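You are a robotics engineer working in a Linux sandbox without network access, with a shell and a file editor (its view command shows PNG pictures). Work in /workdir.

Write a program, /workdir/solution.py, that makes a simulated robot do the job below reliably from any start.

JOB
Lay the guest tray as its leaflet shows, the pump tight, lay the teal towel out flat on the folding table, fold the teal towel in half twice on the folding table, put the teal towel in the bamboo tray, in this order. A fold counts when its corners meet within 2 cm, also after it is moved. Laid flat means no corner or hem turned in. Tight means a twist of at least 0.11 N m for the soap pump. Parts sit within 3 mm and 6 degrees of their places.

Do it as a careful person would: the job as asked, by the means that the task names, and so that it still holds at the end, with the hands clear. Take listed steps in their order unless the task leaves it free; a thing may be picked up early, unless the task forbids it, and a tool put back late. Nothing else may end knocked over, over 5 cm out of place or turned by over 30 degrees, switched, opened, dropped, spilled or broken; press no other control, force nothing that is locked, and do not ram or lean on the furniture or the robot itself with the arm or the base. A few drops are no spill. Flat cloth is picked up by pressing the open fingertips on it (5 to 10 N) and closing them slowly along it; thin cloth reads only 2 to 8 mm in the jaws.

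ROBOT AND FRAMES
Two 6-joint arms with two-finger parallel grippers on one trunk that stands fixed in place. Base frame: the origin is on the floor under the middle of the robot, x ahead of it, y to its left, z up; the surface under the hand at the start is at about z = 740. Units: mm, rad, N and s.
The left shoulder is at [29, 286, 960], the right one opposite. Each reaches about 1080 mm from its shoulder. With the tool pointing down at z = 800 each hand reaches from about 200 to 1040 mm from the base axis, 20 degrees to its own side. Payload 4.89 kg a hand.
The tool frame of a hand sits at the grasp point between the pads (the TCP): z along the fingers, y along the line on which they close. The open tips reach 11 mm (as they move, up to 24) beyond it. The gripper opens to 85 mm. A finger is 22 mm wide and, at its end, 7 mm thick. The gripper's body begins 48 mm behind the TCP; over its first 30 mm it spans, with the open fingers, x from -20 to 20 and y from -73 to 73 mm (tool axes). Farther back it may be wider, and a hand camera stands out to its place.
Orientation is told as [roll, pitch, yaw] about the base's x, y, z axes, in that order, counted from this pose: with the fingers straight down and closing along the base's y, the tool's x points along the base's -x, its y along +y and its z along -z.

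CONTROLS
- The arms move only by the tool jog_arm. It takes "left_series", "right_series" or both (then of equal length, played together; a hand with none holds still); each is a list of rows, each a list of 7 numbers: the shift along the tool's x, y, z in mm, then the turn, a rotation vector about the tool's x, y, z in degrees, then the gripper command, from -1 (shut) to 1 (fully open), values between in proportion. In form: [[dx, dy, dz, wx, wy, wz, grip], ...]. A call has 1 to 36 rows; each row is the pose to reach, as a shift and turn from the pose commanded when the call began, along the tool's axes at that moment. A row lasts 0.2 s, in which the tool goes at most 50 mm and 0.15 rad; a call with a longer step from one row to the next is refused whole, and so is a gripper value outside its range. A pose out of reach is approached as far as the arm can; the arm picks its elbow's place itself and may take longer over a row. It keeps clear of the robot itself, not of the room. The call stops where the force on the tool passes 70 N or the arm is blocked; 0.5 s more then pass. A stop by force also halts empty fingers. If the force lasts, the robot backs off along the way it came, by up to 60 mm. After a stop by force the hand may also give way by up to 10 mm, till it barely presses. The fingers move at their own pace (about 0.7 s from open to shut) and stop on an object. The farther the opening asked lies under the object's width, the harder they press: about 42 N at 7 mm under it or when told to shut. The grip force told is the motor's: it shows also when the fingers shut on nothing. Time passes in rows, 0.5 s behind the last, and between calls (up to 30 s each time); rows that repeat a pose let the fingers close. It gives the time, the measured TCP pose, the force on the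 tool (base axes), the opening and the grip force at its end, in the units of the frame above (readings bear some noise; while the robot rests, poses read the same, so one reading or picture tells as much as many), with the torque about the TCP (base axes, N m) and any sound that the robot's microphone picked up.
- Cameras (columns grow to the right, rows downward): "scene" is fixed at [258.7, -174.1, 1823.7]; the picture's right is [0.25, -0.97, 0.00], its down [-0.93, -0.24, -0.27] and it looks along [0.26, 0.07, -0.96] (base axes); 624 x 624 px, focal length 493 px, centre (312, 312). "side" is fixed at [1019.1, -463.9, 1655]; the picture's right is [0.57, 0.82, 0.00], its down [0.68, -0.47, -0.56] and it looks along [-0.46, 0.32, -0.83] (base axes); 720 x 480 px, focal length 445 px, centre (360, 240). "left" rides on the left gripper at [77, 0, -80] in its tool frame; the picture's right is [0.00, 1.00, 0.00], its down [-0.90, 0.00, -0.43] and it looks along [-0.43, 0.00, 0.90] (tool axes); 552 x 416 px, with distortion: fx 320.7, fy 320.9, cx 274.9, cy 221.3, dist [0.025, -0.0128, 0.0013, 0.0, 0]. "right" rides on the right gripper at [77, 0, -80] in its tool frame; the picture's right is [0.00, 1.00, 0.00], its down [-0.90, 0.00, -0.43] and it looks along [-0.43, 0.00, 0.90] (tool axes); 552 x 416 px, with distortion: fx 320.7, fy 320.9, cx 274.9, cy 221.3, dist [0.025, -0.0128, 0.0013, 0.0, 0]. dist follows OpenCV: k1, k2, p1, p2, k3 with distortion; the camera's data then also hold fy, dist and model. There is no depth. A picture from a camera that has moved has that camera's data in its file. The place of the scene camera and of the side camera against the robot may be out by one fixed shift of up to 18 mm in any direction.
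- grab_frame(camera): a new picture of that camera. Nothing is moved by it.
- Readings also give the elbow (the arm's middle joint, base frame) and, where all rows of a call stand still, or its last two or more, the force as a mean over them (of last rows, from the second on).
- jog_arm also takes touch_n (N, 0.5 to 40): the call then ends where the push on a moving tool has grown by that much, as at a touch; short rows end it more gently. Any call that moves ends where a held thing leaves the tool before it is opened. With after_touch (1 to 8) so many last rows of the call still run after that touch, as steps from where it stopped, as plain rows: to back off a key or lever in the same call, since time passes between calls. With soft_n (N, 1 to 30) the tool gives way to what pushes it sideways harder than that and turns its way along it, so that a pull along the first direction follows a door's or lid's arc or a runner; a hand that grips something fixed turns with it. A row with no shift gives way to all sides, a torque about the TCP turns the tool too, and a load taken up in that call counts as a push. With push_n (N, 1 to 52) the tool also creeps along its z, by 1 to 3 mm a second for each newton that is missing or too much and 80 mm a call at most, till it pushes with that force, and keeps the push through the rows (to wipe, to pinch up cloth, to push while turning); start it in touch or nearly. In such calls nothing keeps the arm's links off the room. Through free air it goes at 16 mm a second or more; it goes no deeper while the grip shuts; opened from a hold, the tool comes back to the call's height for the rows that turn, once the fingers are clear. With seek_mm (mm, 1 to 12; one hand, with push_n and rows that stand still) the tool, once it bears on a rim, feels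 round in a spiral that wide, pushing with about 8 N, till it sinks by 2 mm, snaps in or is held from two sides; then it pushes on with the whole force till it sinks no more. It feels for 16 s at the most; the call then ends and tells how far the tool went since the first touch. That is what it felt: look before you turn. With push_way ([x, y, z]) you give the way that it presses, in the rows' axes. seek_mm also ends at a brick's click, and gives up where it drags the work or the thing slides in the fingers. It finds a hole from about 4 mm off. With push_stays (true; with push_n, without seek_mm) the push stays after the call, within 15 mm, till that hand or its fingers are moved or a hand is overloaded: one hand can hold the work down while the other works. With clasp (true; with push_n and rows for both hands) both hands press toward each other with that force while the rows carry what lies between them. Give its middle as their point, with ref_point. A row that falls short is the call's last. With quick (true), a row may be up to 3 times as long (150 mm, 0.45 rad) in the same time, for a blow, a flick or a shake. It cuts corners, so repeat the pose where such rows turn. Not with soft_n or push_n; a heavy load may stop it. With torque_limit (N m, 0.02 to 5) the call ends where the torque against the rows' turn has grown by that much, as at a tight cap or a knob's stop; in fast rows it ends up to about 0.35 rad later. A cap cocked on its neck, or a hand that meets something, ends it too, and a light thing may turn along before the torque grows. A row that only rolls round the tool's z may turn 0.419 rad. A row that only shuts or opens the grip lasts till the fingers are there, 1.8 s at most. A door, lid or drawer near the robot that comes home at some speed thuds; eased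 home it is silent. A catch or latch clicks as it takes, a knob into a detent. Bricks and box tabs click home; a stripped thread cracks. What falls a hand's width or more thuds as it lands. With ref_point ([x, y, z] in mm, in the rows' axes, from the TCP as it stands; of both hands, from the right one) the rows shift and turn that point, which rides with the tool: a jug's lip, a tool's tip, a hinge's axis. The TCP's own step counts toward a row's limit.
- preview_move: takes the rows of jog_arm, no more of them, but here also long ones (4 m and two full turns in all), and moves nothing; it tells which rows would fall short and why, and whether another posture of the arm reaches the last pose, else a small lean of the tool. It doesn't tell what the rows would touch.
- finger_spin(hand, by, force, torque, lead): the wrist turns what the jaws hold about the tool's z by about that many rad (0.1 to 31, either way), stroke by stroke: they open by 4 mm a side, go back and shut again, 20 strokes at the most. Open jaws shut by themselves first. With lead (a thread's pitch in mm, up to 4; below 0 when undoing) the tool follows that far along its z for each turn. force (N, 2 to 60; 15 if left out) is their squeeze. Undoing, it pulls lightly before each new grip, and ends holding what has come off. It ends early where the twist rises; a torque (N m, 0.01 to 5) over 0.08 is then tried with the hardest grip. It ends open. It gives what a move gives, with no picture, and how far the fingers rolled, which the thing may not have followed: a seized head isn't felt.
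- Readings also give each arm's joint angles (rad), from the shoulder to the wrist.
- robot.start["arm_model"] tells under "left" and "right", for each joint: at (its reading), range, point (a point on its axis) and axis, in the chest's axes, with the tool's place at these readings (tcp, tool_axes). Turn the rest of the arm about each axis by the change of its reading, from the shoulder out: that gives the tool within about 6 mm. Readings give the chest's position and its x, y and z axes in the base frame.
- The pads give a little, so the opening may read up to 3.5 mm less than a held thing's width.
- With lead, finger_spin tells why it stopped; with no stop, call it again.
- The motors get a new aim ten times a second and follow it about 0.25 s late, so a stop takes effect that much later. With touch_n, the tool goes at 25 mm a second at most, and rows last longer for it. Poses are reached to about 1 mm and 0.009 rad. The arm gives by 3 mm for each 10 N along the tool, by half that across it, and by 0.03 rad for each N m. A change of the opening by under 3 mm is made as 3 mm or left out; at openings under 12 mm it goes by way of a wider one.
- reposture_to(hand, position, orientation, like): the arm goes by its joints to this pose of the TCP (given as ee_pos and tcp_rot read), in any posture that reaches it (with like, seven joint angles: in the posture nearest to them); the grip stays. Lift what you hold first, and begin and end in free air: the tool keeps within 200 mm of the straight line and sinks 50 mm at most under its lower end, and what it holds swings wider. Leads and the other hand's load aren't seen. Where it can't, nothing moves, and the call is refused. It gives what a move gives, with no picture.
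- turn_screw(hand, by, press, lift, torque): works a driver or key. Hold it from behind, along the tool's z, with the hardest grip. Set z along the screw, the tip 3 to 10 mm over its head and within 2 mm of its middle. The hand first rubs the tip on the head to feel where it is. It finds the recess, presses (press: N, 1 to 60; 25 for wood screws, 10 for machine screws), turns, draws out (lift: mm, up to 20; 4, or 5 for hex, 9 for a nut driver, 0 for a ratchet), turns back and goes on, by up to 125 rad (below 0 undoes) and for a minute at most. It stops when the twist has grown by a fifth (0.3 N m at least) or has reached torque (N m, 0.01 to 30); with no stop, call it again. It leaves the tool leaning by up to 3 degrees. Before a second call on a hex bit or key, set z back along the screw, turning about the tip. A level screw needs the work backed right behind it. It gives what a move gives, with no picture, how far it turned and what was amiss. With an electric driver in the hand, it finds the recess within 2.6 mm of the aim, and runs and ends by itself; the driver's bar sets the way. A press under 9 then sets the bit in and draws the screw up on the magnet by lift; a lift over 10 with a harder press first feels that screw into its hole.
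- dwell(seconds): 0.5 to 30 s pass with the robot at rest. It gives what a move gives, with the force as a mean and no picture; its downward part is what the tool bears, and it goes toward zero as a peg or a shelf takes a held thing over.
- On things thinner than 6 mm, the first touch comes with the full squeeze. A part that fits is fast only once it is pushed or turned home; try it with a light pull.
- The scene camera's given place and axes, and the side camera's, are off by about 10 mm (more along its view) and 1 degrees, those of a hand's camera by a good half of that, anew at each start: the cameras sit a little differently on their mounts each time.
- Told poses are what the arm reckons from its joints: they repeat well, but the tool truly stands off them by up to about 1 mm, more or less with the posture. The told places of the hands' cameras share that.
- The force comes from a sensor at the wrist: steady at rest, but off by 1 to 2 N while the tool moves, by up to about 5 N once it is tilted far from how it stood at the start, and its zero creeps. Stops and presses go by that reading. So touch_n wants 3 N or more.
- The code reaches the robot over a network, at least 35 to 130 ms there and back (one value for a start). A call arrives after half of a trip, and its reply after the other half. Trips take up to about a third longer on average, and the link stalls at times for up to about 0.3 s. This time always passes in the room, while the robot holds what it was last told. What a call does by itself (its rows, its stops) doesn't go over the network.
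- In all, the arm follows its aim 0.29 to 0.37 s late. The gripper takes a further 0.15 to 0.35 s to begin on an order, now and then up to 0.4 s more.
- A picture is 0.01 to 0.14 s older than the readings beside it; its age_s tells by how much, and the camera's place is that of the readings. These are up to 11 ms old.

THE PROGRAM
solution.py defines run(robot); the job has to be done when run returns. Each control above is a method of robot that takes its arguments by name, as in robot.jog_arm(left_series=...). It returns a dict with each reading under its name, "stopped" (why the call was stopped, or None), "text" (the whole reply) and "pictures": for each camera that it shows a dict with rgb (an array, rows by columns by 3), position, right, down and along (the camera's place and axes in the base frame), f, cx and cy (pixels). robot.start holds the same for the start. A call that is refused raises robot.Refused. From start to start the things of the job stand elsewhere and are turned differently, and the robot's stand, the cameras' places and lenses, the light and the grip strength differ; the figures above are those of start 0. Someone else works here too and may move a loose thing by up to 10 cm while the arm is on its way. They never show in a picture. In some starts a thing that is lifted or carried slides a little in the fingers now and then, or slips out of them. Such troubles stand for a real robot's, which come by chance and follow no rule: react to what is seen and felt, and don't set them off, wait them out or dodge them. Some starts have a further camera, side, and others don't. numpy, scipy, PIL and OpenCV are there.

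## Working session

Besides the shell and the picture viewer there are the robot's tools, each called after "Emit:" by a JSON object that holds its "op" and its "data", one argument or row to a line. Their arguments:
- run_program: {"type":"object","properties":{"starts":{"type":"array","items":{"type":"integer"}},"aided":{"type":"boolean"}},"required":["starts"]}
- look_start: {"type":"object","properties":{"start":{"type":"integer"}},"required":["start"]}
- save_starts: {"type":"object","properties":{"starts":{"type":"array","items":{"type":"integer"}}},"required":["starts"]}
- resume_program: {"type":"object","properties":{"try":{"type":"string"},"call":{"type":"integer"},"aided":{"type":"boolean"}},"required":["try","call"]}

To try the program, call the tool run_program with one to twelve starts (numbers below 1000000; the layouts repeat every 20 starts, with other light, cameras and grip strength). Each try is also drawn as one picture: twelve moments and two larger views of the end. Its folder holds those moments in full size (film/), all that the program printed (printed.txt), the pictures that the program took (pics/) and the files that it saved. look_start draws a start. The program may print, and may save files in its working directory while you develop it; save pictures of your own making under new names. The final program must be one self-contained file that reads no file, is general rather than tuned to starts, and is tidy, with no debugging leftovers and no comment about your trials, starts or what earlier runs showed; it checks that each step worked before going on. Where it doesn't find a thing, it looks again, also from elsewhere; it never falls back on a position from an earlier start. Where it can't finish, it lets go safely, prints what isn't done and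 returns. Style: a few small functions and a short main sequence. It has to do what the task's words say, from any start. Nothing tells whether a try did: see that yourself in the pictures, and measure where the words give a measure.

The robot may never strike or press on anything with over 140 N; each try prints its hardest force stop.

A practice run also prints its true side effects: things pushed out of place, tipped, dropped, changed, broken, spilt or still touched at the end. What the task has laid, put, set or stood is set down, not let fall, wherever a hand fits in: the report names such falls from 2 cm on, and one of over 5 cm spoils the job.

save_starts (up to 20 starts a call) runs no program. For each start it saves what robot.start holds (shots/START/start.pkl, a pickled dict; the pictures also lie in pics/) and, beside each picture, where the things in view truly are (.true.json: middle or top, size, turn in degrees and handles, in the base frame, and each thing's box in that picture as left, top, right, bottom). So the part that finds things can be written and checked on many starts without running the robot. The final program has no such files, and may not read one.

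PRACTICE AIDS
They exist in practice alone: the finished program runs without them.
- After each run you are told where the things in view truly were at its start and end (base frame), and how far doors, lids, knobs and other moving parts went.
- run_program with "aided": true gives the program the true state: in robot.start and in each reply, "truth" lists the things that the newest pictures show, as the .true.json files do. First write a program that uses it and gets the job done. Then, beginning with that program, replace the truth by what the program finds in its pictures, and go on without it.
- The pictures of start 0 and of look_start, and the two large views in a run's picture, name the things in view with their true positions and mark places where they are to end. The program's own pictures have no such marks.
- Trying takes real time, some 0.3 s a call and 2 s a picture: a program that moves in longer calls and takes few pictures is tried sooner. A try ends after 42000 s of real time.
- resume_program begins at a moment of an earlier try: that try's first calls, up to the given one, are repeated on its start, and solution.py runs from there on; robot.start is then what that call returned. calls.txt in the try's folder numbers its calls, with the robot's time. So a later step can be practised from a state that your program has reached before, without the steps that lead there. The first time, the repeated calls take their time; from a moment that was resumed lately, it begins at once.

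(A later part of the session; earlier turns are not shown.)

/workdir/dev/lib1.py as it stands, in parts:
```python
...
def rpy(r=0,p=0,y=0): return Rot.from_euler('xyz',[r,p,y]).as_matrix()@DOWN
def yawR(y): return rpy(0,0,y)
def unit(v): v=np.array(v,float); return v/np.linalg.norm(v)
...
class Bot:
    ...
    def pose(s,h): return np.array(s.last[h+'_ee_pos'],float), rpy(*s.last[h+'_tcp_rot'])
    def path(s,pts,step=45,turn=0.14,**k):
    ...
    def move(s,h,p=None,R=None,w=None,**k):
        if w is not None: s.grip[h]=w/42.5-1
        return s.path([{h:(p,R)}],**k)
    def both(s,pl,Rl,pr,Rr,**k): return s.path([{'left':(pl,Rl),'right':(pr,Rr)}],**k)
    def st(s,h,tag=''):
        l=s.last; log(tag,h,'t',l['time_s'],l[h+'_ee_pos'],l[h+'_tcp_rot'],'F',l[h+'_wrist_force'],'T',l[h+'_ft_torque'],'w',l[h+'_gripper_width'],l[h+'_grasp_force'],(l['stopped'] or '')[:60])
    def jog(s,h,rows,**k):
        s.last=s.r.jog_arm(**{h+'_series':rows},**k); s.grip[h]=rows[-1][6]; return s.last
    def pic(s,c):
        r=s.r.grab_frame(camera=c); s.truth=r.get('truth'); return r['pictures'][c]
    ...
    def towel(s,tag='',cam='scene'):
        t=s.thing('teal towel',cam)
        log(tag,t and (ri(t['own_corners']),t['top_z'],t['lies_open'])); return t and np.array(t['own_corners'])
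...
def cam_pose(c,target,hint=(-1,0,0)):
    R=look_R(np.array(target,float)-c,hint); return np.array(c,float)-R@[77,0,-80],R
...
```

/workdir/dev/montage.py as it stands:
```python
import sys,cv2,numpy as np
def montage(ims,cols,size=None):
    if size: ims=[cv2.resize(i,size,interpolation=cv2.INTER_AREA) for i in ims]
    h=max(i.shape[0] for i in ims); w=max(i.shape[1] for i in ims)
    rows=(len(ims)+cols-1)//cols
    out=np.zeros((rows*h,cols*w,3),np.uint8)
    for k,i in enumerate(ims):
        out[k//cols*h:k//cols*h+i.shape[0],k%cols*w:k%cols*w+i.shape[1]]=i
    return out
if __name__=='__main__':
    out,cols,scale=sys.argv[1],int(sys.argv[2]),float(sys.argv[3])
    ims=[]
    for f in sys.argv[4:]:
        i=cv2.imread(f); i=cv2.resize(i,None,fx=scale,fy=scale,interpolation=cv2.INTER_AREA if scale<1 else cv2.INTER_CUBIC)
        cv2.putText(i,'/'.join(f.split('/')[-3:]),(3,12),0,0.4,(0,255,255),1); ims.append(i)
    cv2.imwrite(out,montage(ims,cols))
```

Emit:
{"op": "run_program", "data": {
  "starts": [0,8,3,15],
  "aided": true
}}

```text
start 0: the program ran to its end; ended at 39 s after 27 calls; force stops 0; side effects: none; picture: runs/006_start0/film.png
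truly, at the start (base frame, mm): bamboo tray middle [556.0, -456.0, 750.0], turned -100.0 degrees; square soap bottle middle [571.0, 256.0, 788.0], turned -95.0 degrees; soap dish middle [483.0, 228.0, 757.0], turned -95.0 degrees; guest soap middle [406.0, 235.0, 755.0], turned -95.0 degrees; soap pump middle [556.0, 187.0, 801.0], turned -95.0 degrees; teal towel middle [594.0, -110.0, 764.0], its own corners [[611.0, -95.0, 743.0], [705.0, -64.0, 754.0], [593.0, -188.0, 782.0], [456.0, -43.0, 743.0]], 24% lying open; folding table top [740.0, -330.0, 740.0], turned -90.0 degrees; bamboo tray top [511.0, -448.0, 745.0], turned -100.0 degrees; soap things tray middle [488.0, 228.0, 773.0], turned -95.0 degrees; guest tray leaflet middle [886.0, -125.0, 873.0], turned -100.0 degrees
truly, at the end (base frame, mm): bamboo tray middle [556.0, -456.0, 750.0], turned -100.0 degrees; square soap bottle middle [571.0, 256.0, 788.0], turned -95.0 degrees; soap dish middle [483.0, 228.0, 757.0], turned -95.0 degrees; guest soap middle [406.0, 235.0, 755.0], turned -95.0 degrees; soap pump middle [556.0, 187.0, 801.0], turned -95.0 degrees; teal towel middle [519.0, -102.0, 743.0], its own corners [[671.0, 50.0, 743.0], [664.0, -258.0, 744.0], [375.0, -248.0, 757.0], [367.0, 47.0, 743.0]], 98% lying open; folding table top [740.0, -330.0, 740.0], turned -90.0 degrees; bamboo tray top [511.0, -448.0, 745.0], turned -100.0 degrees; soap things tray middle [488.0, 228.0, 773.0], turned -95.0 degrees; guest tray leaflet middle [886.0, -125.0, 873.0], turned -100.0 degrees

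start 8: the program ran to its end; ended at 42 s after 27 calls; force stops 0; side effects: none; picture: runs/006_start8/film.png
truly, at the start (base frame, mm): bamboo tray middle [500.0, -418.0, 750.0], turned -87.0 degrees; square soap bottle middle [523.0, 293.0, 788.0], turned -90.0 degrees; soap dish middle [439.0, 257.0, 757.0], turned -90.0 degrees; guest soap middle [362.0, 257.0, 755.0], turned -90.0 degrees; soap pump middle [515.0, 223.0, 801.0], turned -90.0 degrees; teal towel middle [530.0, -85.0, 763.0], its own corners [[549.0, -71.0, 743.0], [642.0, -44.0, 753.0], [559.0, -159.0, 787.0], [394.0, -13.0, 743.0]], 23% lying open; folding table top [690.0, -330.0, 740.0], turned -90.0 degrees; bamboo tray top [454.0, -420.0, 745.0], turned -87.0 degrees; soap things tray middle [444.0, 257.0, 773.0], turned -90.0 degrees; guest tray leaflet middle [855.0, -139.0, 873.0], turned -99.0 degrees
truly, at the end (base frame, mm): bamboo tray middle [500.0, -418.0, 750.0], turned -87.0 degrees; square soap bottle middle [523.0, 293.0, 788.0], turned -90.0 degrees; soap dish middle [439.0, 257.0, 757.0], turned -90.0 degrees; guest soap middle [362.0, 257.0, 755.0], turned -90.0 degrees; soap pump middle [515.0, 223.0, 801.0], turned -90.0 degrees; teal towel middle [430.0, -86.0, 745.0], its own corners [[615.0, 11.0, 743.0], [499.0, -274.0, 743.0], [350.0, -200.0, 767.0], [318.0, 89.0, 743.0]], 84% lying open; folding table top [690.0, -330.0, 740.0], turned -90.0 degrees; bamboo tray top [454.0, -420.0, 745.0], turned -87.0 degrees; soap things tray middle [444.0, 257.0, 773.0], turned -90.0 degrees; guest tray leaflet middle [855.0, -139.0, 873.0], turned -99.0 degrees

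start 3: the program ran to its end; ended at 41 s after 27 calls; force stops 0; side effects: none; picture: runs/006_start3/film.png
truly, at the start (base frame, mm): bamboo tray middle [552.0, -538.0, 750.0], turned -103.0 degrees; square soap bottle middle [579.0, 249.0, 788.0], turned -88.0 degrees; soap dish middle [495.0, 212.0, 757.0], turned -88.0 degrees; guest soap middle [418.0, 209.0, 755.0], turned -88.0 degrees; soap pump middle [561.0, 100.0, 751.0], turned -106.0 degrees; teal towel middle [532.0, -57.0, 761.0], its own corners [[549.0, -54.0, 743.0], [646.0, -55.0, 751.0], [513.0, -11.0, 774.0], [406.0, 32.0, 743.0]], 25% lying open; folding table top [740.0, -380.0, 740.0], turned -90.0 degrees; bamboo tray top [507.0, -527.0, 745.0], turned -103.0 degrees; soap things tray middle [500.0, 212.0, 773.0], turned -88.0 degrees
truly, at the end (base frame, mm): bamboo tray middle [552.0, -538.0, 750.0], turned -103.0 degrees; square soap bottle middle [579.0, 249.0, 788.0], turned -88.0 degrees; soap dish middle [495.0, 212.0, 757.0], turned -88.0 degrees; guest soap middle [418.0, 209.0, 755.0], turned -88.0 degrees; soap pump middle [561.0, 100.0, 751.0], turned -106.0 degrees; teal towel middle [436.0, -138.0, 746.0], its own corners [[603.0, -140.0, 743.0], [398.0, -356.0, 749.0], [523.0, -119.0, 748.0], [380.0, 62.0, 743.0]], 62% lying open; folding table top [740.0, -380.0, 740.0], turned -90.0 degrees; bamboo tray top [507.0, -527.0, 745.0], turned -103.0 degrees; soap things tray middle [500.0, 212.0, 773.0], turned -88.0 degrees; guest tray leaflet middle [938.0, -193.0, 873.0], turned -93.0 degrees

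start 15: the program ran to its end; ended at 38 s after 27 calls; force stops 0; side effects: none; picture: runs/006_start15/film.png
truly, at the start (base frame, mm): bamboo tray middle [566.0, -337.0, 750.0], turned -76.0 degrees; square soap bottle middle [570.0, 450.0, 788.0], turned -90.0 degrees; soap dish middle [484.0, 416.0, 757.0], turned -90.0 degrees; guest soap middle [407.0, 416.0, 755.0], turned -90.0 degrees; soap pump middle [561.0, 380.0, 801.0], turned -90.0 degrees; teal towel middle [579.0, 85.0, 761.0], its own corners [[599.0, 90.0, 742.0], [697.0, 114.0, 755.0], [534.0, 109.0, 779.0], [437.0, 151.0, 743.0]], 24% lying open; folding table top [740.0, -180.0, 740.0], turned -90.0 degrees; bamboo tray top [521.0, -348.0, 745.0], turned -76.0 degrees; soap things tray middle [489.0, 416.0, 773.0], turned -90.0 degrees; guest tray leaflet middle [905.0, 4.0, 873.0], turned -82.0 degrees
truly, at the end (base frame, mm): bamboo tray middle [566.0, -337.0, 750.0], turned -76.0 degrees; square soap bottle middle [570.0, 450.0, 788.0], turned -90.0 degrees; soap dish middle [484.0, 416.0, 757.0], turned -90.0 degrees; guest soap middle [407.0, 416.0, 755.0], turned -90.0 degrees; soap pump middle [561.0, 380.0, 801.0], turned -90.0 degrees; teal towel middle [487.0, 55.0, 754.0], its own corners [[638.0, 59.0, 759.0], [378.0, -3.0, 747.0], [555.0, 134.0, 776.0], [358.0, 161.0, 743.0]], 36% lying open; folding table top [740.0, -180.0, 740.0], turned -90.0 degrees; bamboo tray top [521.0, -348.0, 745.0], turned -76.0 degrees; soap things tray middle [489.0, 416.0, 773.0], turned -90.0 degrees; guest tray leaflet middle [905.0, 4.0, 873.0], turned -82.0 degrees
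```

```bash
cd /workdir; for s in 0 3; do cat runs/006_start$s/log.txt; done; for s in 8 15; do grep -E "again|^w|end|stopped " runs/006_start$s/log.txt; done; python3 dev/montage.py view/a.png 4 0.6 $(for s in 0 8 3 15; do ls runs/006_start$s/pics/*side.png | tail -2 | head -1; done;  for s in 0 8 3 15; do ls runs/006_start$s/pics/*right.png | tail -1; done)
```

```text
start ([[611, -95, 743], [705, -64, 754], [593, -188, 782], [456, -43, 743]], 813.0, 0.24)
touch right t 4.4 [593.9, -167.6, 780.1] [0.017, -0.002, -0.018] F [-0.2, -0.2, 5.9] T [0.12, -0.06, 0.02] w 50.8 1.4 stopped in row 1 (right hand): the force on the tool changed
pinched right t 7.9 [593.7, -167.8, 778.7] [0.007, 0.002, -0.021] F [0.4, 1.9, 6.5] T [0.13, 0.03, -0.03] w 4.8 41.8 
lifted right t 8.8 [592.7, -167.9, 788.8] [0.002, 0.005, -0.021] F [0.4, -0.6, 1.2] T [0.09, 0.06, -0.03] w 4.4 41.4 
again right t 9.7 [592.8, -167.8, 789.2] [0.004, 0.005, -0.021] F [0.3, -0.5, 1.0] T [0.09, 0.06, -0.03] w 4.4 41.9 
one ([[612, -95, 743], [704, -64, 751], [589, -169, 770], [455, -42, 743]], 805.0, 0.26)
touch left t 14.7 [468.9, -48.4, 766.9] [-0.006, -0.002, 1.115] F [0.2, 0.5, 2.6] T [-0.07, -0.03, 0.01] w 40.0 0.2 stopped in row 1 (left hand): the force on the tool changed 
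pinched left t 16.6 [469.8, -49.2, 767.1] [-0.006, 0.0, 1.116] F [1.3, -0.4, 7.3] T [-0.11, -0.07, 0.04] w 3.7 41.6 
lifted left t 17.6 [468.4, -48.7, 775.5] [-0.002, -0.002, 1.117] F [0.1, 0.0, -0.4] T [-0.04, -0.03, 0.01] w 3.7 41.8 
again left t 18.5 [468.4, -48.7, 775.9] [-0.002, -0.002, 1.117] F [0.1, -0.1, -0.2] T [-0.03, -0.03, 0.02] w 3.7 41.3 
up ([[699, 39, 835], [667, -210, 832], [676, -177, 1110], [678, 2, 1107]], 1123.0, 0.14)
 left t 23.5 [679.8, 3.8, 1129.4] [0.0, -0.002, 1.117] F [0.0, 0.0, -0.1] T [-0.03, -0.03, 0.02] w 3.7 42.0 
 right t 23.5 [679.2, -176.5, 1130.1] [0.001, 0.005, -0.021] F [-0.5, -0.4, 0.4] T [0.08, -0.08, -0.06] w 4.4 41.8 
taut ([[668, 41, 829], [672, -240, 829], [675, -219, 1110], [678, 43, 1108]], 1122.0, 0.12)
 left t 26.4 [679.2, 44.7, 1130.2] [-0.002, 0.0, 1.117] F [-0.3, -2.2, -0.6] T [-0.14, -0.07, 0.03] w 3.7 41.5 stopped in row 2 (right hand): the force on the tool changed
 right t 26.4 [679.1, -218.5, 1129.2] [0.005, 0.005, -0.021] F [0.3, 2.5, 0.5] T [0.1, 0.04, -0.07] w 4.4 42.4 stopped in row 2 (right hand): the force on the tool changed
w 126.6
laid ([[671, 50, 743], [664, -258, 744], [392, -215, 756], [394, 39, 754]], 769.0, 0.95)
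 left t 33.0 [395.3, 41.3, 775.8] [-0.002, -0.002, 1.117] F [0.3, 0.1, 0.0] T [-0.06, -0.01, 0.03] w 3.7 41.5 
 right t 33.0 [395.9, -214.7, 775.8] [0.003, 0.005, -0.021] F [0.6, 0.1, 1.0] T [0.04, 0.07, -0.02] w 4.4 41.8 
end ([[671, 50, 743], [664, -258, 744], [375, -248, 757], [367, 47, 743]], 759.0, 0.98)
start ([[549, -54, 743], [646, -55, 751], [513, -11, 774], [406, 32, 743]], 798.0, 0.25)
touch right t 5.6 [641.7, -55.1, 768.6] [-0.002, 0.0, -1.55] F [0.5, -0.2, 1.2] T [0.0, 0.08, 0.0] w 50.4 0.0 stopped in row 1 (right hand): the force on the tool changed
pinched right t 7.6 [641.3, -55.4, 770.0] [0.0, 0.003, -1.559] F [-2.7, -0.2, 9.5] T [-0.14, 0.05, -0.04] w 4.0 31.7 
lifted right t 8.5 [640.9, -55.6, 778.3] [0.002, 0.003, -1.557] F [-0.2, 0.2, -0.9] T [-0.04, -0.02, -0.04] w 3.6 31.9 
again right t 9.3 [641.2, -55.6, 778.6] [0.002, 0.003, -1.557] F [-0.3, -0.1, -0.8] T [0.01, -0.05, -0.04] w 3.6 31.6 
one ([[555, -54, 743], [641, -42, 774], [515, -11, 773], [406, 32, 743]], 797.0, 0.25)
touch left t 14.1 [419.2, 23.1, 768.8] [0.002, 0.0, 0.951] F [-0.8, 0.7, 2.8] T [-0.06, -0.05, -0.01] w 40.0 0.1 stopped in row 1 (left hand): the force on the tool changed 
pinched left t 16.0 [420.2, 22.5, 769.7] [-0.002, 0.0, 0.951] F [1.7, -0.3, 8.2] T [-0.17, -0.04, 0.01] w 5.6 31.5 
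lifted left t 16.8 [418.6, 23.3, 778.7] [0.003, -0.002, 0.951] F [-0.4, -0.2, 0.6] T [0.05, -0.03, -0.01] w 5.6 31.5 
again left t 17.6 [418.6, 23.3, 778.7] [0.003, 0.0, 0.951] F [-0.6, -0.2, 0.5] T [0.06, -0.06, -0.01] w 5.6 32.4 
up ([[723, -152, 860], [680, -212, 1125], [757, -104, 927], [677, -45, 1103]], 1125.0, 0.19)
 left t 22.7 [679.8, -44.4, 1130.7] [0.003, 0.0, 0.951] F [-0.5, 0.1, -0.1] T [0.0, -0.03, -0.01] w 5.6 31.4 
 right t 22.7 [680.1, -225.1, 1129.7] [0.002, 0.003, -1.557] F [0.2, -0.4, -1.7] T [0.06, 0.02, -0.04] w 3.6 32.3 
taut ([[711, -136, 909], [680, -309, 1125], [718, -116, 987], [677, 52, 1101]], 1125.0, 0.22)
 left t 27.7 [679.7, 52.5, 1128.9] [0.004, 0.002, 0.95] F [-1.0, -2.1, 0.6] T [-0.11, -0.09, -0.03] w 5.6 32.0 stopped in row 3 (right hand): the force on the tool changed
 right t 27.7 [679.5, -322.8, 1130.0] [0.002, 0.005, -1.557] F [0.1, 1.7, -0.6] T [0.21, -0.02, -0.04] w 3.6 31.9 stopped in row 3 (right hand): the force on the tool changed
w 182.65
laid ([[603, -139, 743], [395, -305, 772], [524, -119, 748], [394, 45, 748]], 772.0, 0.52)
 left t 34.4 [396.2, 45.8, 775.4] [0.002, 0.0, 0.952] F [-0.5, -0.9, 1.0] T [-0.1, -0.09, 0.0] w 5.6 31.7 
 right t 34.4 [395.4, -318.9, 776.1] [0.003, 0.005, -1.558] F [0.0, 1.8, 1.0] T [0.02, -0.1, -0.02] w 3.6 31.7 
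end ([[603, -140, 743], [398, -356, 749], [523, -119, 748], [380, 62, 743]], 768.0, 0.62)
touch right t 4.5 [552.5, -140.0, 781.2] [0.01, -0.005, 0.384] F [-1.7, 0.8, 6.7] T [0.04, 0.08, 0.05] w 52.0 1.6 stopped in row 1 (right hand): the force on the tool changed
again right t 10.1 [552.1, -140.7, 793.1] [-0.005, -0.002, 0.375] F [0.0, 0.1, 0.0] T [-0.04, 0.01, -0.06] w 5.2 26.2 
touch left t 15.7 [408.1, -20.7, 765.5] [-0.007, 0.0, 1.084] F [-0.6, 0.7, 1.8] T [-0.01, -0.03, 0.0] w 40.0 0.1 stopped in row 1 (left hand): the force on the tool changed 
again left t 19.7 [407.7, -20.3, 775.0] [0.002, 0.002, 1.084] F [-0.2, -0.1, -0.8] T [0.01, -0.06, -0.01] w 4.0 25.7 
 left t 28.1 [629.1, 84.5, 1130.4] [0.0, 0.004, 1.084] F [0.3, -1.8, -0.7] T [-0.08, 0.01, 0.03] w 4.0 25.7 stopped in row 2 (right hand): the force on the tool changed
 right t 28.1 [630.1, -190.6, 1130.0] [-0.002, -0.002, 0.375] F [-0.4, 1.8, -0.2] T [0.1, -0.03, -0.03] w 4.8 25.3 stopped in row 2 (right hand): the force on the tool changed
w 132.55
end ([[615, 11, 743], [499, -274, 743], [350, -200, 767], [318, 89, 743]], 773.0, 0.84)
touch right t 5.5 [692.3, 112.4, 768.0] [-0.002, -0.007, -1.33] F [0.5, -0.7, 2.9] T [0.07, 0.13, 0.01] w 50.4 0.2 stopped in row 1 (right hand): the force on the tool changed
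again right t 9.4 [692.3, 112.3, 778.9] [0.003, 0.0, -1.33] F [0.2, -0.9, 0.3] T [0.12, 0.02, -0.03] w 3.2 22.6 
touch left t 14.6 [450.7, 144.5, 768.2] [-0.007, -0.002, 1.133] F [-0.3, 0.4, 3.0] T [-0.05, 0.01, 0.01] w 40.3 0.4 stopped in row 1 (left hand): the force on the tool changed 
again left t 18.2 [450.8, 144.7, 778.4] [-0.007, -0.002, 1.133] F [0.3, 0.1, -0.7] T [-0.01, 0.05, -0.02] w 6.1 22.9 
 left t 24.1 [679.7, 157.9, 1131.0] [-0.019, -0.006, 1.124] F [-3.4, -0.3, 1.0] T [-0.09, -0.28, -0.35] w 6.1 22.8 stopped in row 1 (left hand): the force on the tool changed 
 right t 24.1 [680.9, -23.6, 1129.2] [-0.005, 0.002, -1.342] F [3.4, -1.5, -1.4] T [0.02, 0.29, -0.34] w 3.2 22.5 stopped in row 1 (left hand): the force on the tool changed 
w 85.75
end ([[638, 59, 759], [378, -3, 747], [555, 134, 776], [358, 161, 743]], 782.0, 0.36)
```

View /workdir/view/a.png

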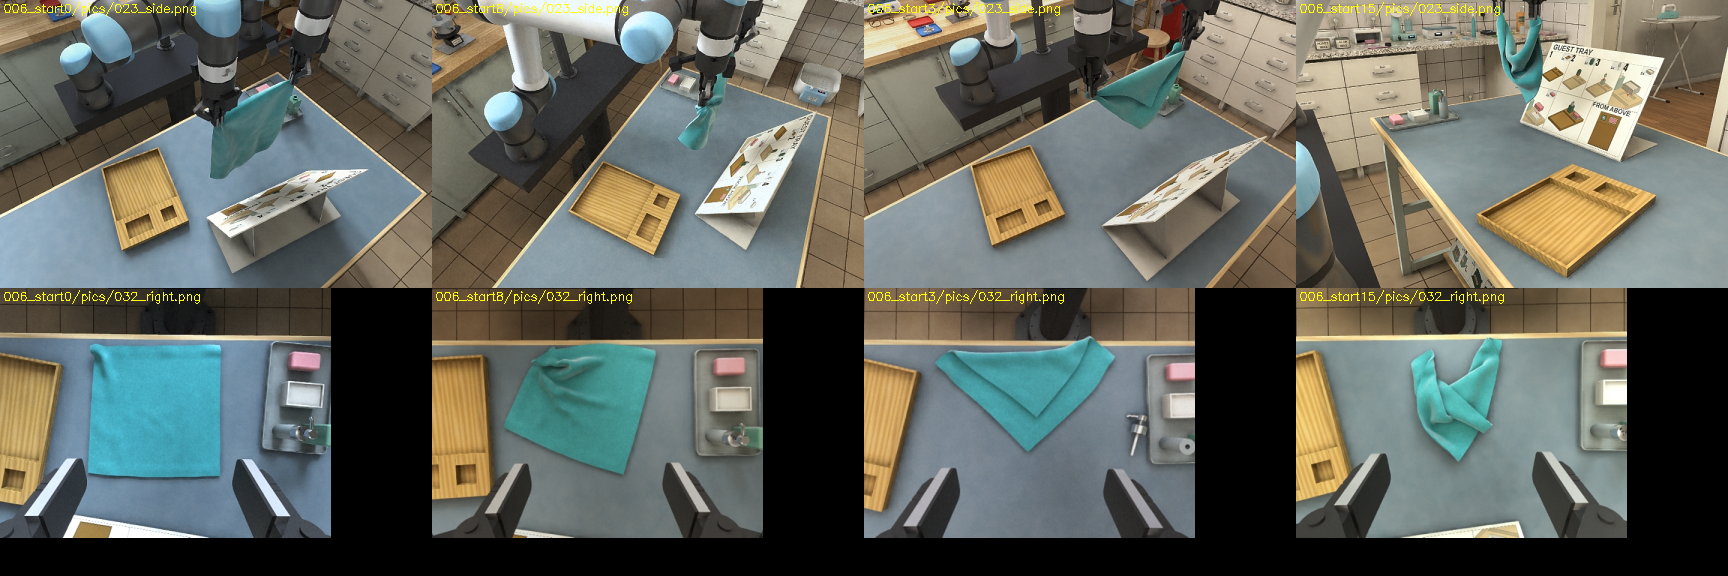

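```bash
cd /workdir; cat >> dev/lib1.py <<'E'
def pinch2(b,pts,yaws,w=45,force=7,scoop=None):
    hs=list(pts)
    for h in hs: b.grip[h]=w/42.5-1
    b.path([{h:([*pts[h],840],yawR(yaws[h])) for h in hs},{h:([*pts[h],790],None) for h in hs}])
    for h in hs:
        b.move(h,[*pts[h],745],touch_n=4); b.st(h,'touch')
        g=b.grip[h]
        b.jog(h,[[0,0,0,0,0,0,g]]*2+[[0,0,0,0,0,0,-1]],push_n=force); b.st(h,'pinched')
def top(b,x,y,z=1130,h='right'):
    b.grip[h]=1; b.move(h,*cam_pose([x,y,z],[x,y,740])); return b.towel('look',h)
E
cat dev/lib1.py > solution.py; cat >> solution.py <<'E'
def run(robot):
    b=Bot(robot); t=time.time()
    c=b.towel('start','right')
    pinch2(b,{'left':c[0][:2]+[-10,-16],'right':c[1][:2]+[-10,16]},{'left':-1.57,'right':1.57})
    a={'left':b.pose('left')[0],'right':b.pose('right')[0]}
    L=300; pts=[]
    for f,z in [(0.02,30),(0.12,85),(0.3,130),(0.5,140),(0.7,115),(0.85,65),(0.90,25),(0.90,12)]:
        pts.append({h:([a[h][0]-f*L,a[h][1],770+z],None) for h in H})
    b.path(pts[:4],step=20); b.towel('mid','side'); b.path(pts[4:],step=20); b.towel('down','side'); b.st('left'); b.st('right')
    b.grip={h:35/42.5-1 for h in H}; b.both(None,None,None,None); b.towel('open','side')
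    b.both(b.pose('left')[0]+[0,0,100],None,b.pose('right')[0]+[0,0,100],None,step=25)
    b.move('left',[450,250,1050],yawR(0)); c=top(b,470,-100)
    b.move('right',*cam_pose([450,200-60,900],[450,-50,740],(0,0,1))) if 0 else None
    mid=np.array([c[2][0]+75,c[2][1]+12])
    pinch2(b,{'right':mid},{'right':0},w=55); b.pic('right')
    a=b.pose('right')[0]; pts=[]
    for f,z in [(0.02,30),(0.12,85),(0.3,130),(0.5,140),(0.7,115),(0.85,65),(0.88,30),(0.88,20)]:
        pts.append({'right':([a[0],a[1]+f*L,770+z],None)})
    b.path(pts[:4],step=20); b.towel('mid','side'); b.path(pts[4:],step=20); b.towel('down','side'); b.st('right')
    b.move('right',w=35); b.move('right',b.pose('right')[0]+[0,0,100],step=25)
    c=top(b,450,-30,1050)
    b.move('right',*cam_pose([330,-170,900],[440,-30,740],(0,0,1))); b.pic('right')
E
```

```text
(no output)
```

Emit:
{"op": "resume_program", "data": {
  "try": "006_start0",
  "call": 27,
  "aided": true
}}

```text
start 0: the program ran to its end; ended at 91 s after 30 calls; force stops 0; side effects: none; picture: runs/007_start0/film.png
truly, at the start (base frame, mm): bamboo tray middle [556.0, -456.0, 750.0], turned -100.0 degrees; square soap bottle middle [571.0, 256.0, 788.0], turned -95.0 degrees; soap dish middle [483.0, 228.0, 757.0], turned -95.0 degrees; guest soap middle [406.0, 235.0, 755.0], turned -95.0 degrees; soap pump middle [556.0, 187.0, 801.0], turned -95.0 degrees; teal towel middle [594.0, -110.0, 764.0], its own corners [[611.0, -95.0, 743.0], [705.0, -64.0, 754.0], [593.0, -188.0, 782.0], [456.0, -43.0, 743.0]], 24% lying open; folding table top [740.0, -330.0, 740.0], turned -90.0 degrees; bamboo tray top [511.0, -448.0, 745.0], turned -100.0 degrees; soap things tray middle [488.0, 228.0,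 773.0], turned -95.0 degrees; guest tray leaflet middle [886.0, -125.0, 873.0], turned -100.0 degrees
truly, at the end (base frame, mm): bamboo tray middle [556.0, -456.0, 750.0], turned -100.0 degrees; square soap bottle middle [571.0, 256.0, 788.0], turned -95.0 degrees; soap dish middle [483.0, 228.0, 757.0], turned -95.0 degrees; guest soap middle [406.0, 235.0, 755.0], turned -95.0 degrees; soap pump middle [556.0, 187.0, 801.0], turned -95.0 degrees; teal towel middle [432.0, -16.0, 752.0], its own corners [[336.0, 25.0, 745.0], [353.0, 94.0, 748.0], [380.0, 60.0, 751.0], [388.0, 33.0, 743.0]], 34% lying open; folding table top [740.0, -330.0, 740.0], turned -90.0 degrees; bamboo tray top [511.0, -448.0, 745.0], turned -100.0 degrees; soap things tray middle [488.0, 228.0, 773.0], turned -95.0 degrees
```

```bash
cd /workdir; R=$(ls -d runs/007*); cat $R/log.txt | cut -c1-170; python3 dev/montage.py view/a.png 4 0.75 $(ls $R/pics/*.png | grep -v /000_ | tail -10)
```

```text
start ([[671, 50, 743], [664, -258, 744], [375, -248, 757], [367, 47, 743]], 759.0, 0.98)
touch left t 44.5 [662.2, 34.0, 765.4] [0.001, 0.002, -1.569] F [-0.6, 0.2, 2.8] T [0.04, 0.06, -0.02] w 45.3 0.4 stopped in row 2 (left hand): the force on the tool chan
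pinched left t 46.8 [661.3, 33.2, 767.2] [0.007, 0.0, -1.569] F [-2.4, -1.0, 7.4] T [-0.02, 0.05, 0.01] w 3.9 41.5 
touch right t 48.9 [654.9, -241.6, 764.8] [0.0, -0.002, 1.571] F [-1.3, -0.9, 3.7] T [0.12, -0.05, 0.0] w 45.5 0.5 stopped in row 1 (right hand): the force on the tool ch
pinched right t 51.0 [654.4, -241.8, 766.8] [0.0, -0.004, 1.571] F [-1.0, -0.3, 7.1] T [0.01, 0.07, 0.02] w 3.9 42.0 
mid ([[512, 48, 884], [505, -257, 886], [381, -251, 743], [387, 54, 743]], 899.0, 0.49)
down ([[392, 48, 758], [385, -257, 761], [380, -250, 742], [386, 55, 743]], 773.0, 0.45)
 left t 57.7 [390.9, 33.4, 782.4] [0.009, 0.002, -1.567] F [0.2, -0.1, 0.0] T [-0.03, -0.01, 0.04] w 3.9 41.3 
 right t 57.7 [384.4, -241.5, 782.0] [0.0, -0.004, 1.571] F [0.1, -0.6, 1.9] T [0.12, 0.1, 0.05] w 3.9 41.3 
open ([[399, 47, 755], [383, -256, 775], [381, -250, 743], [386, 55, 743]], 775.0, 0.46)
look ([[334, 46, 747], [339, -256, 745], [380, -250, 743], [386, 55, 743]], 758.0, 0.57)
touch right t 71.5 [455.2, -238.6, 766.4] [0.004, 0.0, 0.002] F [-0.5, -0.6, 2.6] T [0.05, -0.02, 0.0] w 55.2 0.3 stopped in row 1 (right hand): the force on the tool cha
pinched right t 75.0 [455.8, -237.9, 770.1] [0.005, -0.005, 0.002] F [-0.9, -0.6, 6.8] T [0.1, 0.05, -0.02] w 6.0 24.5 
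mid ([[338, 27, 747], [431, -159, 846], [441, -140, 869], [390, 34, 743]], 916.0, 0.29)
down ([[336, 26, 745], [392, -30, 796], [431, -21, 787], [389, 33, 743]], 803.0, 0.25)
 right t 81.7 [456.4, 26.3, 790.9] [0.002, 0.002, 0.002] F [0.7, 0.3, 1.8] T [-0.01, 0.05, 0.02] w 6.0 23.6 
look ([[336, 25, 745], [353, 94, 748], [380, 60, 751], [388, 33, 743]], 774.0, 0.34)
```

View /workdir/view/a.png

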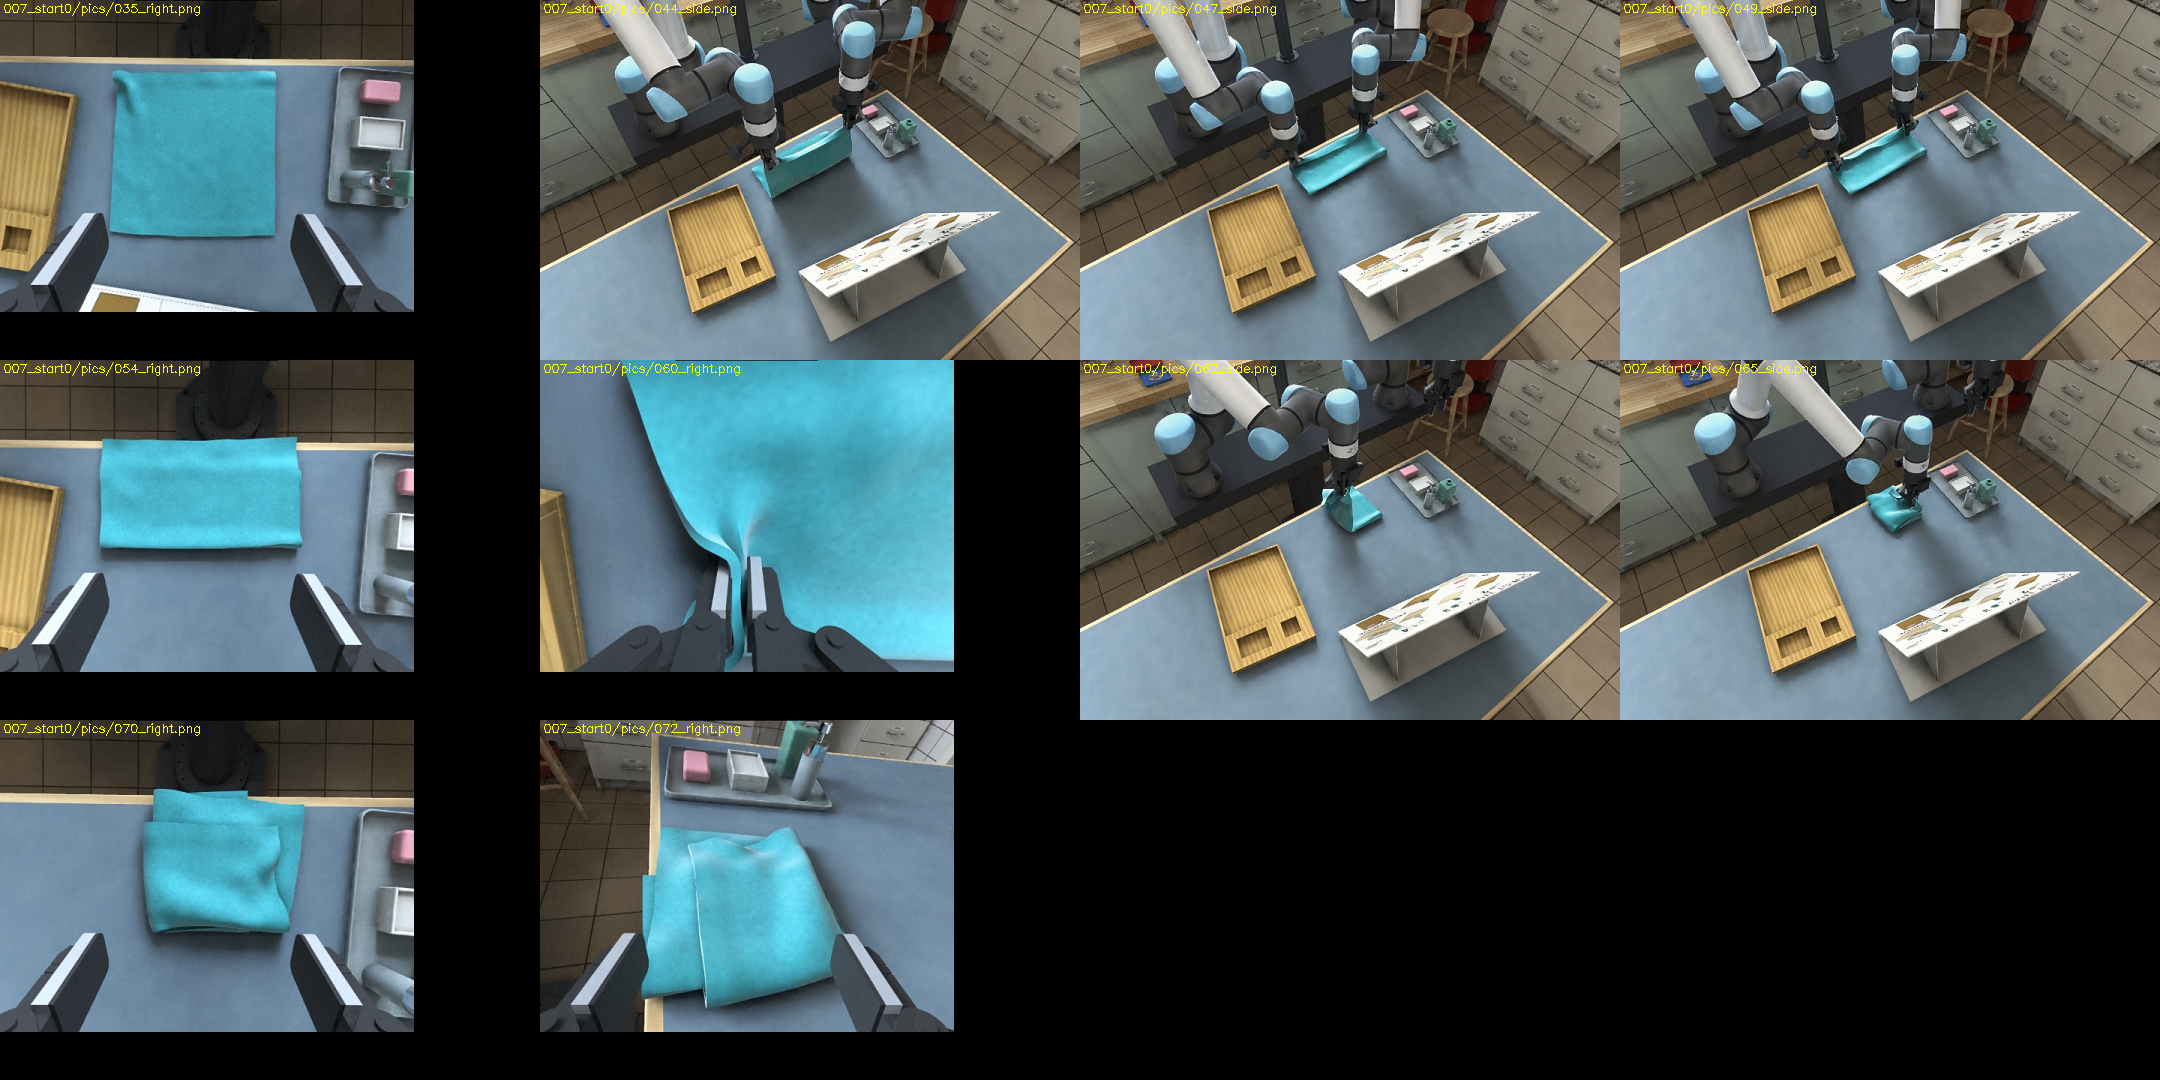

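```bash
cd /workdir; cat dev/lib1.py > solution.py; cat >> solution.py <<'E'
def run(robot):
    b=Bot(robot); D=[]
    def snap(h,tag):
        p=b.pic(h); D.append(dict(tag=tag,hand=h,pic=p,read={k:v for k,v in b.last.items() if k not in('pictures','truth','text')},truth=b.truth))
    def view(t,yaw,lean,dist):
        # the point t shows 14 degrees above the picture's middle
        R=yawR(yaw)@Rot.from_rotvec([0,lean,0]).as_matrix()
        d=R@unit([-0.2,0,0.98]); return np.array(t)-d*dist-R@[77,0,-80],R
    for pitch,tag in ((0.33,'over'),(-0.1,'far')):
        b.both([610,250,1270],rpy(0,pitch,0),[610,-280,1270],rpy(0,pitch,0)); snap('left',tag); snap('right',tag)
    T={x['name']:x for x in b.truth[::-1]} if isinstance(b.truth,list) else {x['name']:x for x in b.truth['things'][::-1]}
    tr=np.array(T['bamboo tray']['centre']); di=np.array(T['soap dish']['centre']); pu=np.array(T['soap pump']['centre'])
    for yaw,lean,dl,dr in ((0,0.2,380,480),(1.2,0,330,430),(-1.2,0,330,430),(0,-0.2,300,400)):
        b.both(*view(di,-yaw,lean,dl),*view(tr,yaw,lean,dr)); snap('left','cal'); snap('right','cal')
    y=np.radians(T['bamboo tray']['yaw']+90); pk=tr+110*np.array([np.cos(y),np.sin(y),0])
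    for yaw,lean in ((0,0.2),(1.2,-0.2),(-1.2,-0.2)):
        b.both(*view(pu,-yaw,lean,240),*view(pk,y+yaw*0.5,lean,230)); snap('left','pump'); snap('right','pocket')
    pickle.dump(D,open('data.pkl','wb'))
E
```

```text
(no output)
```

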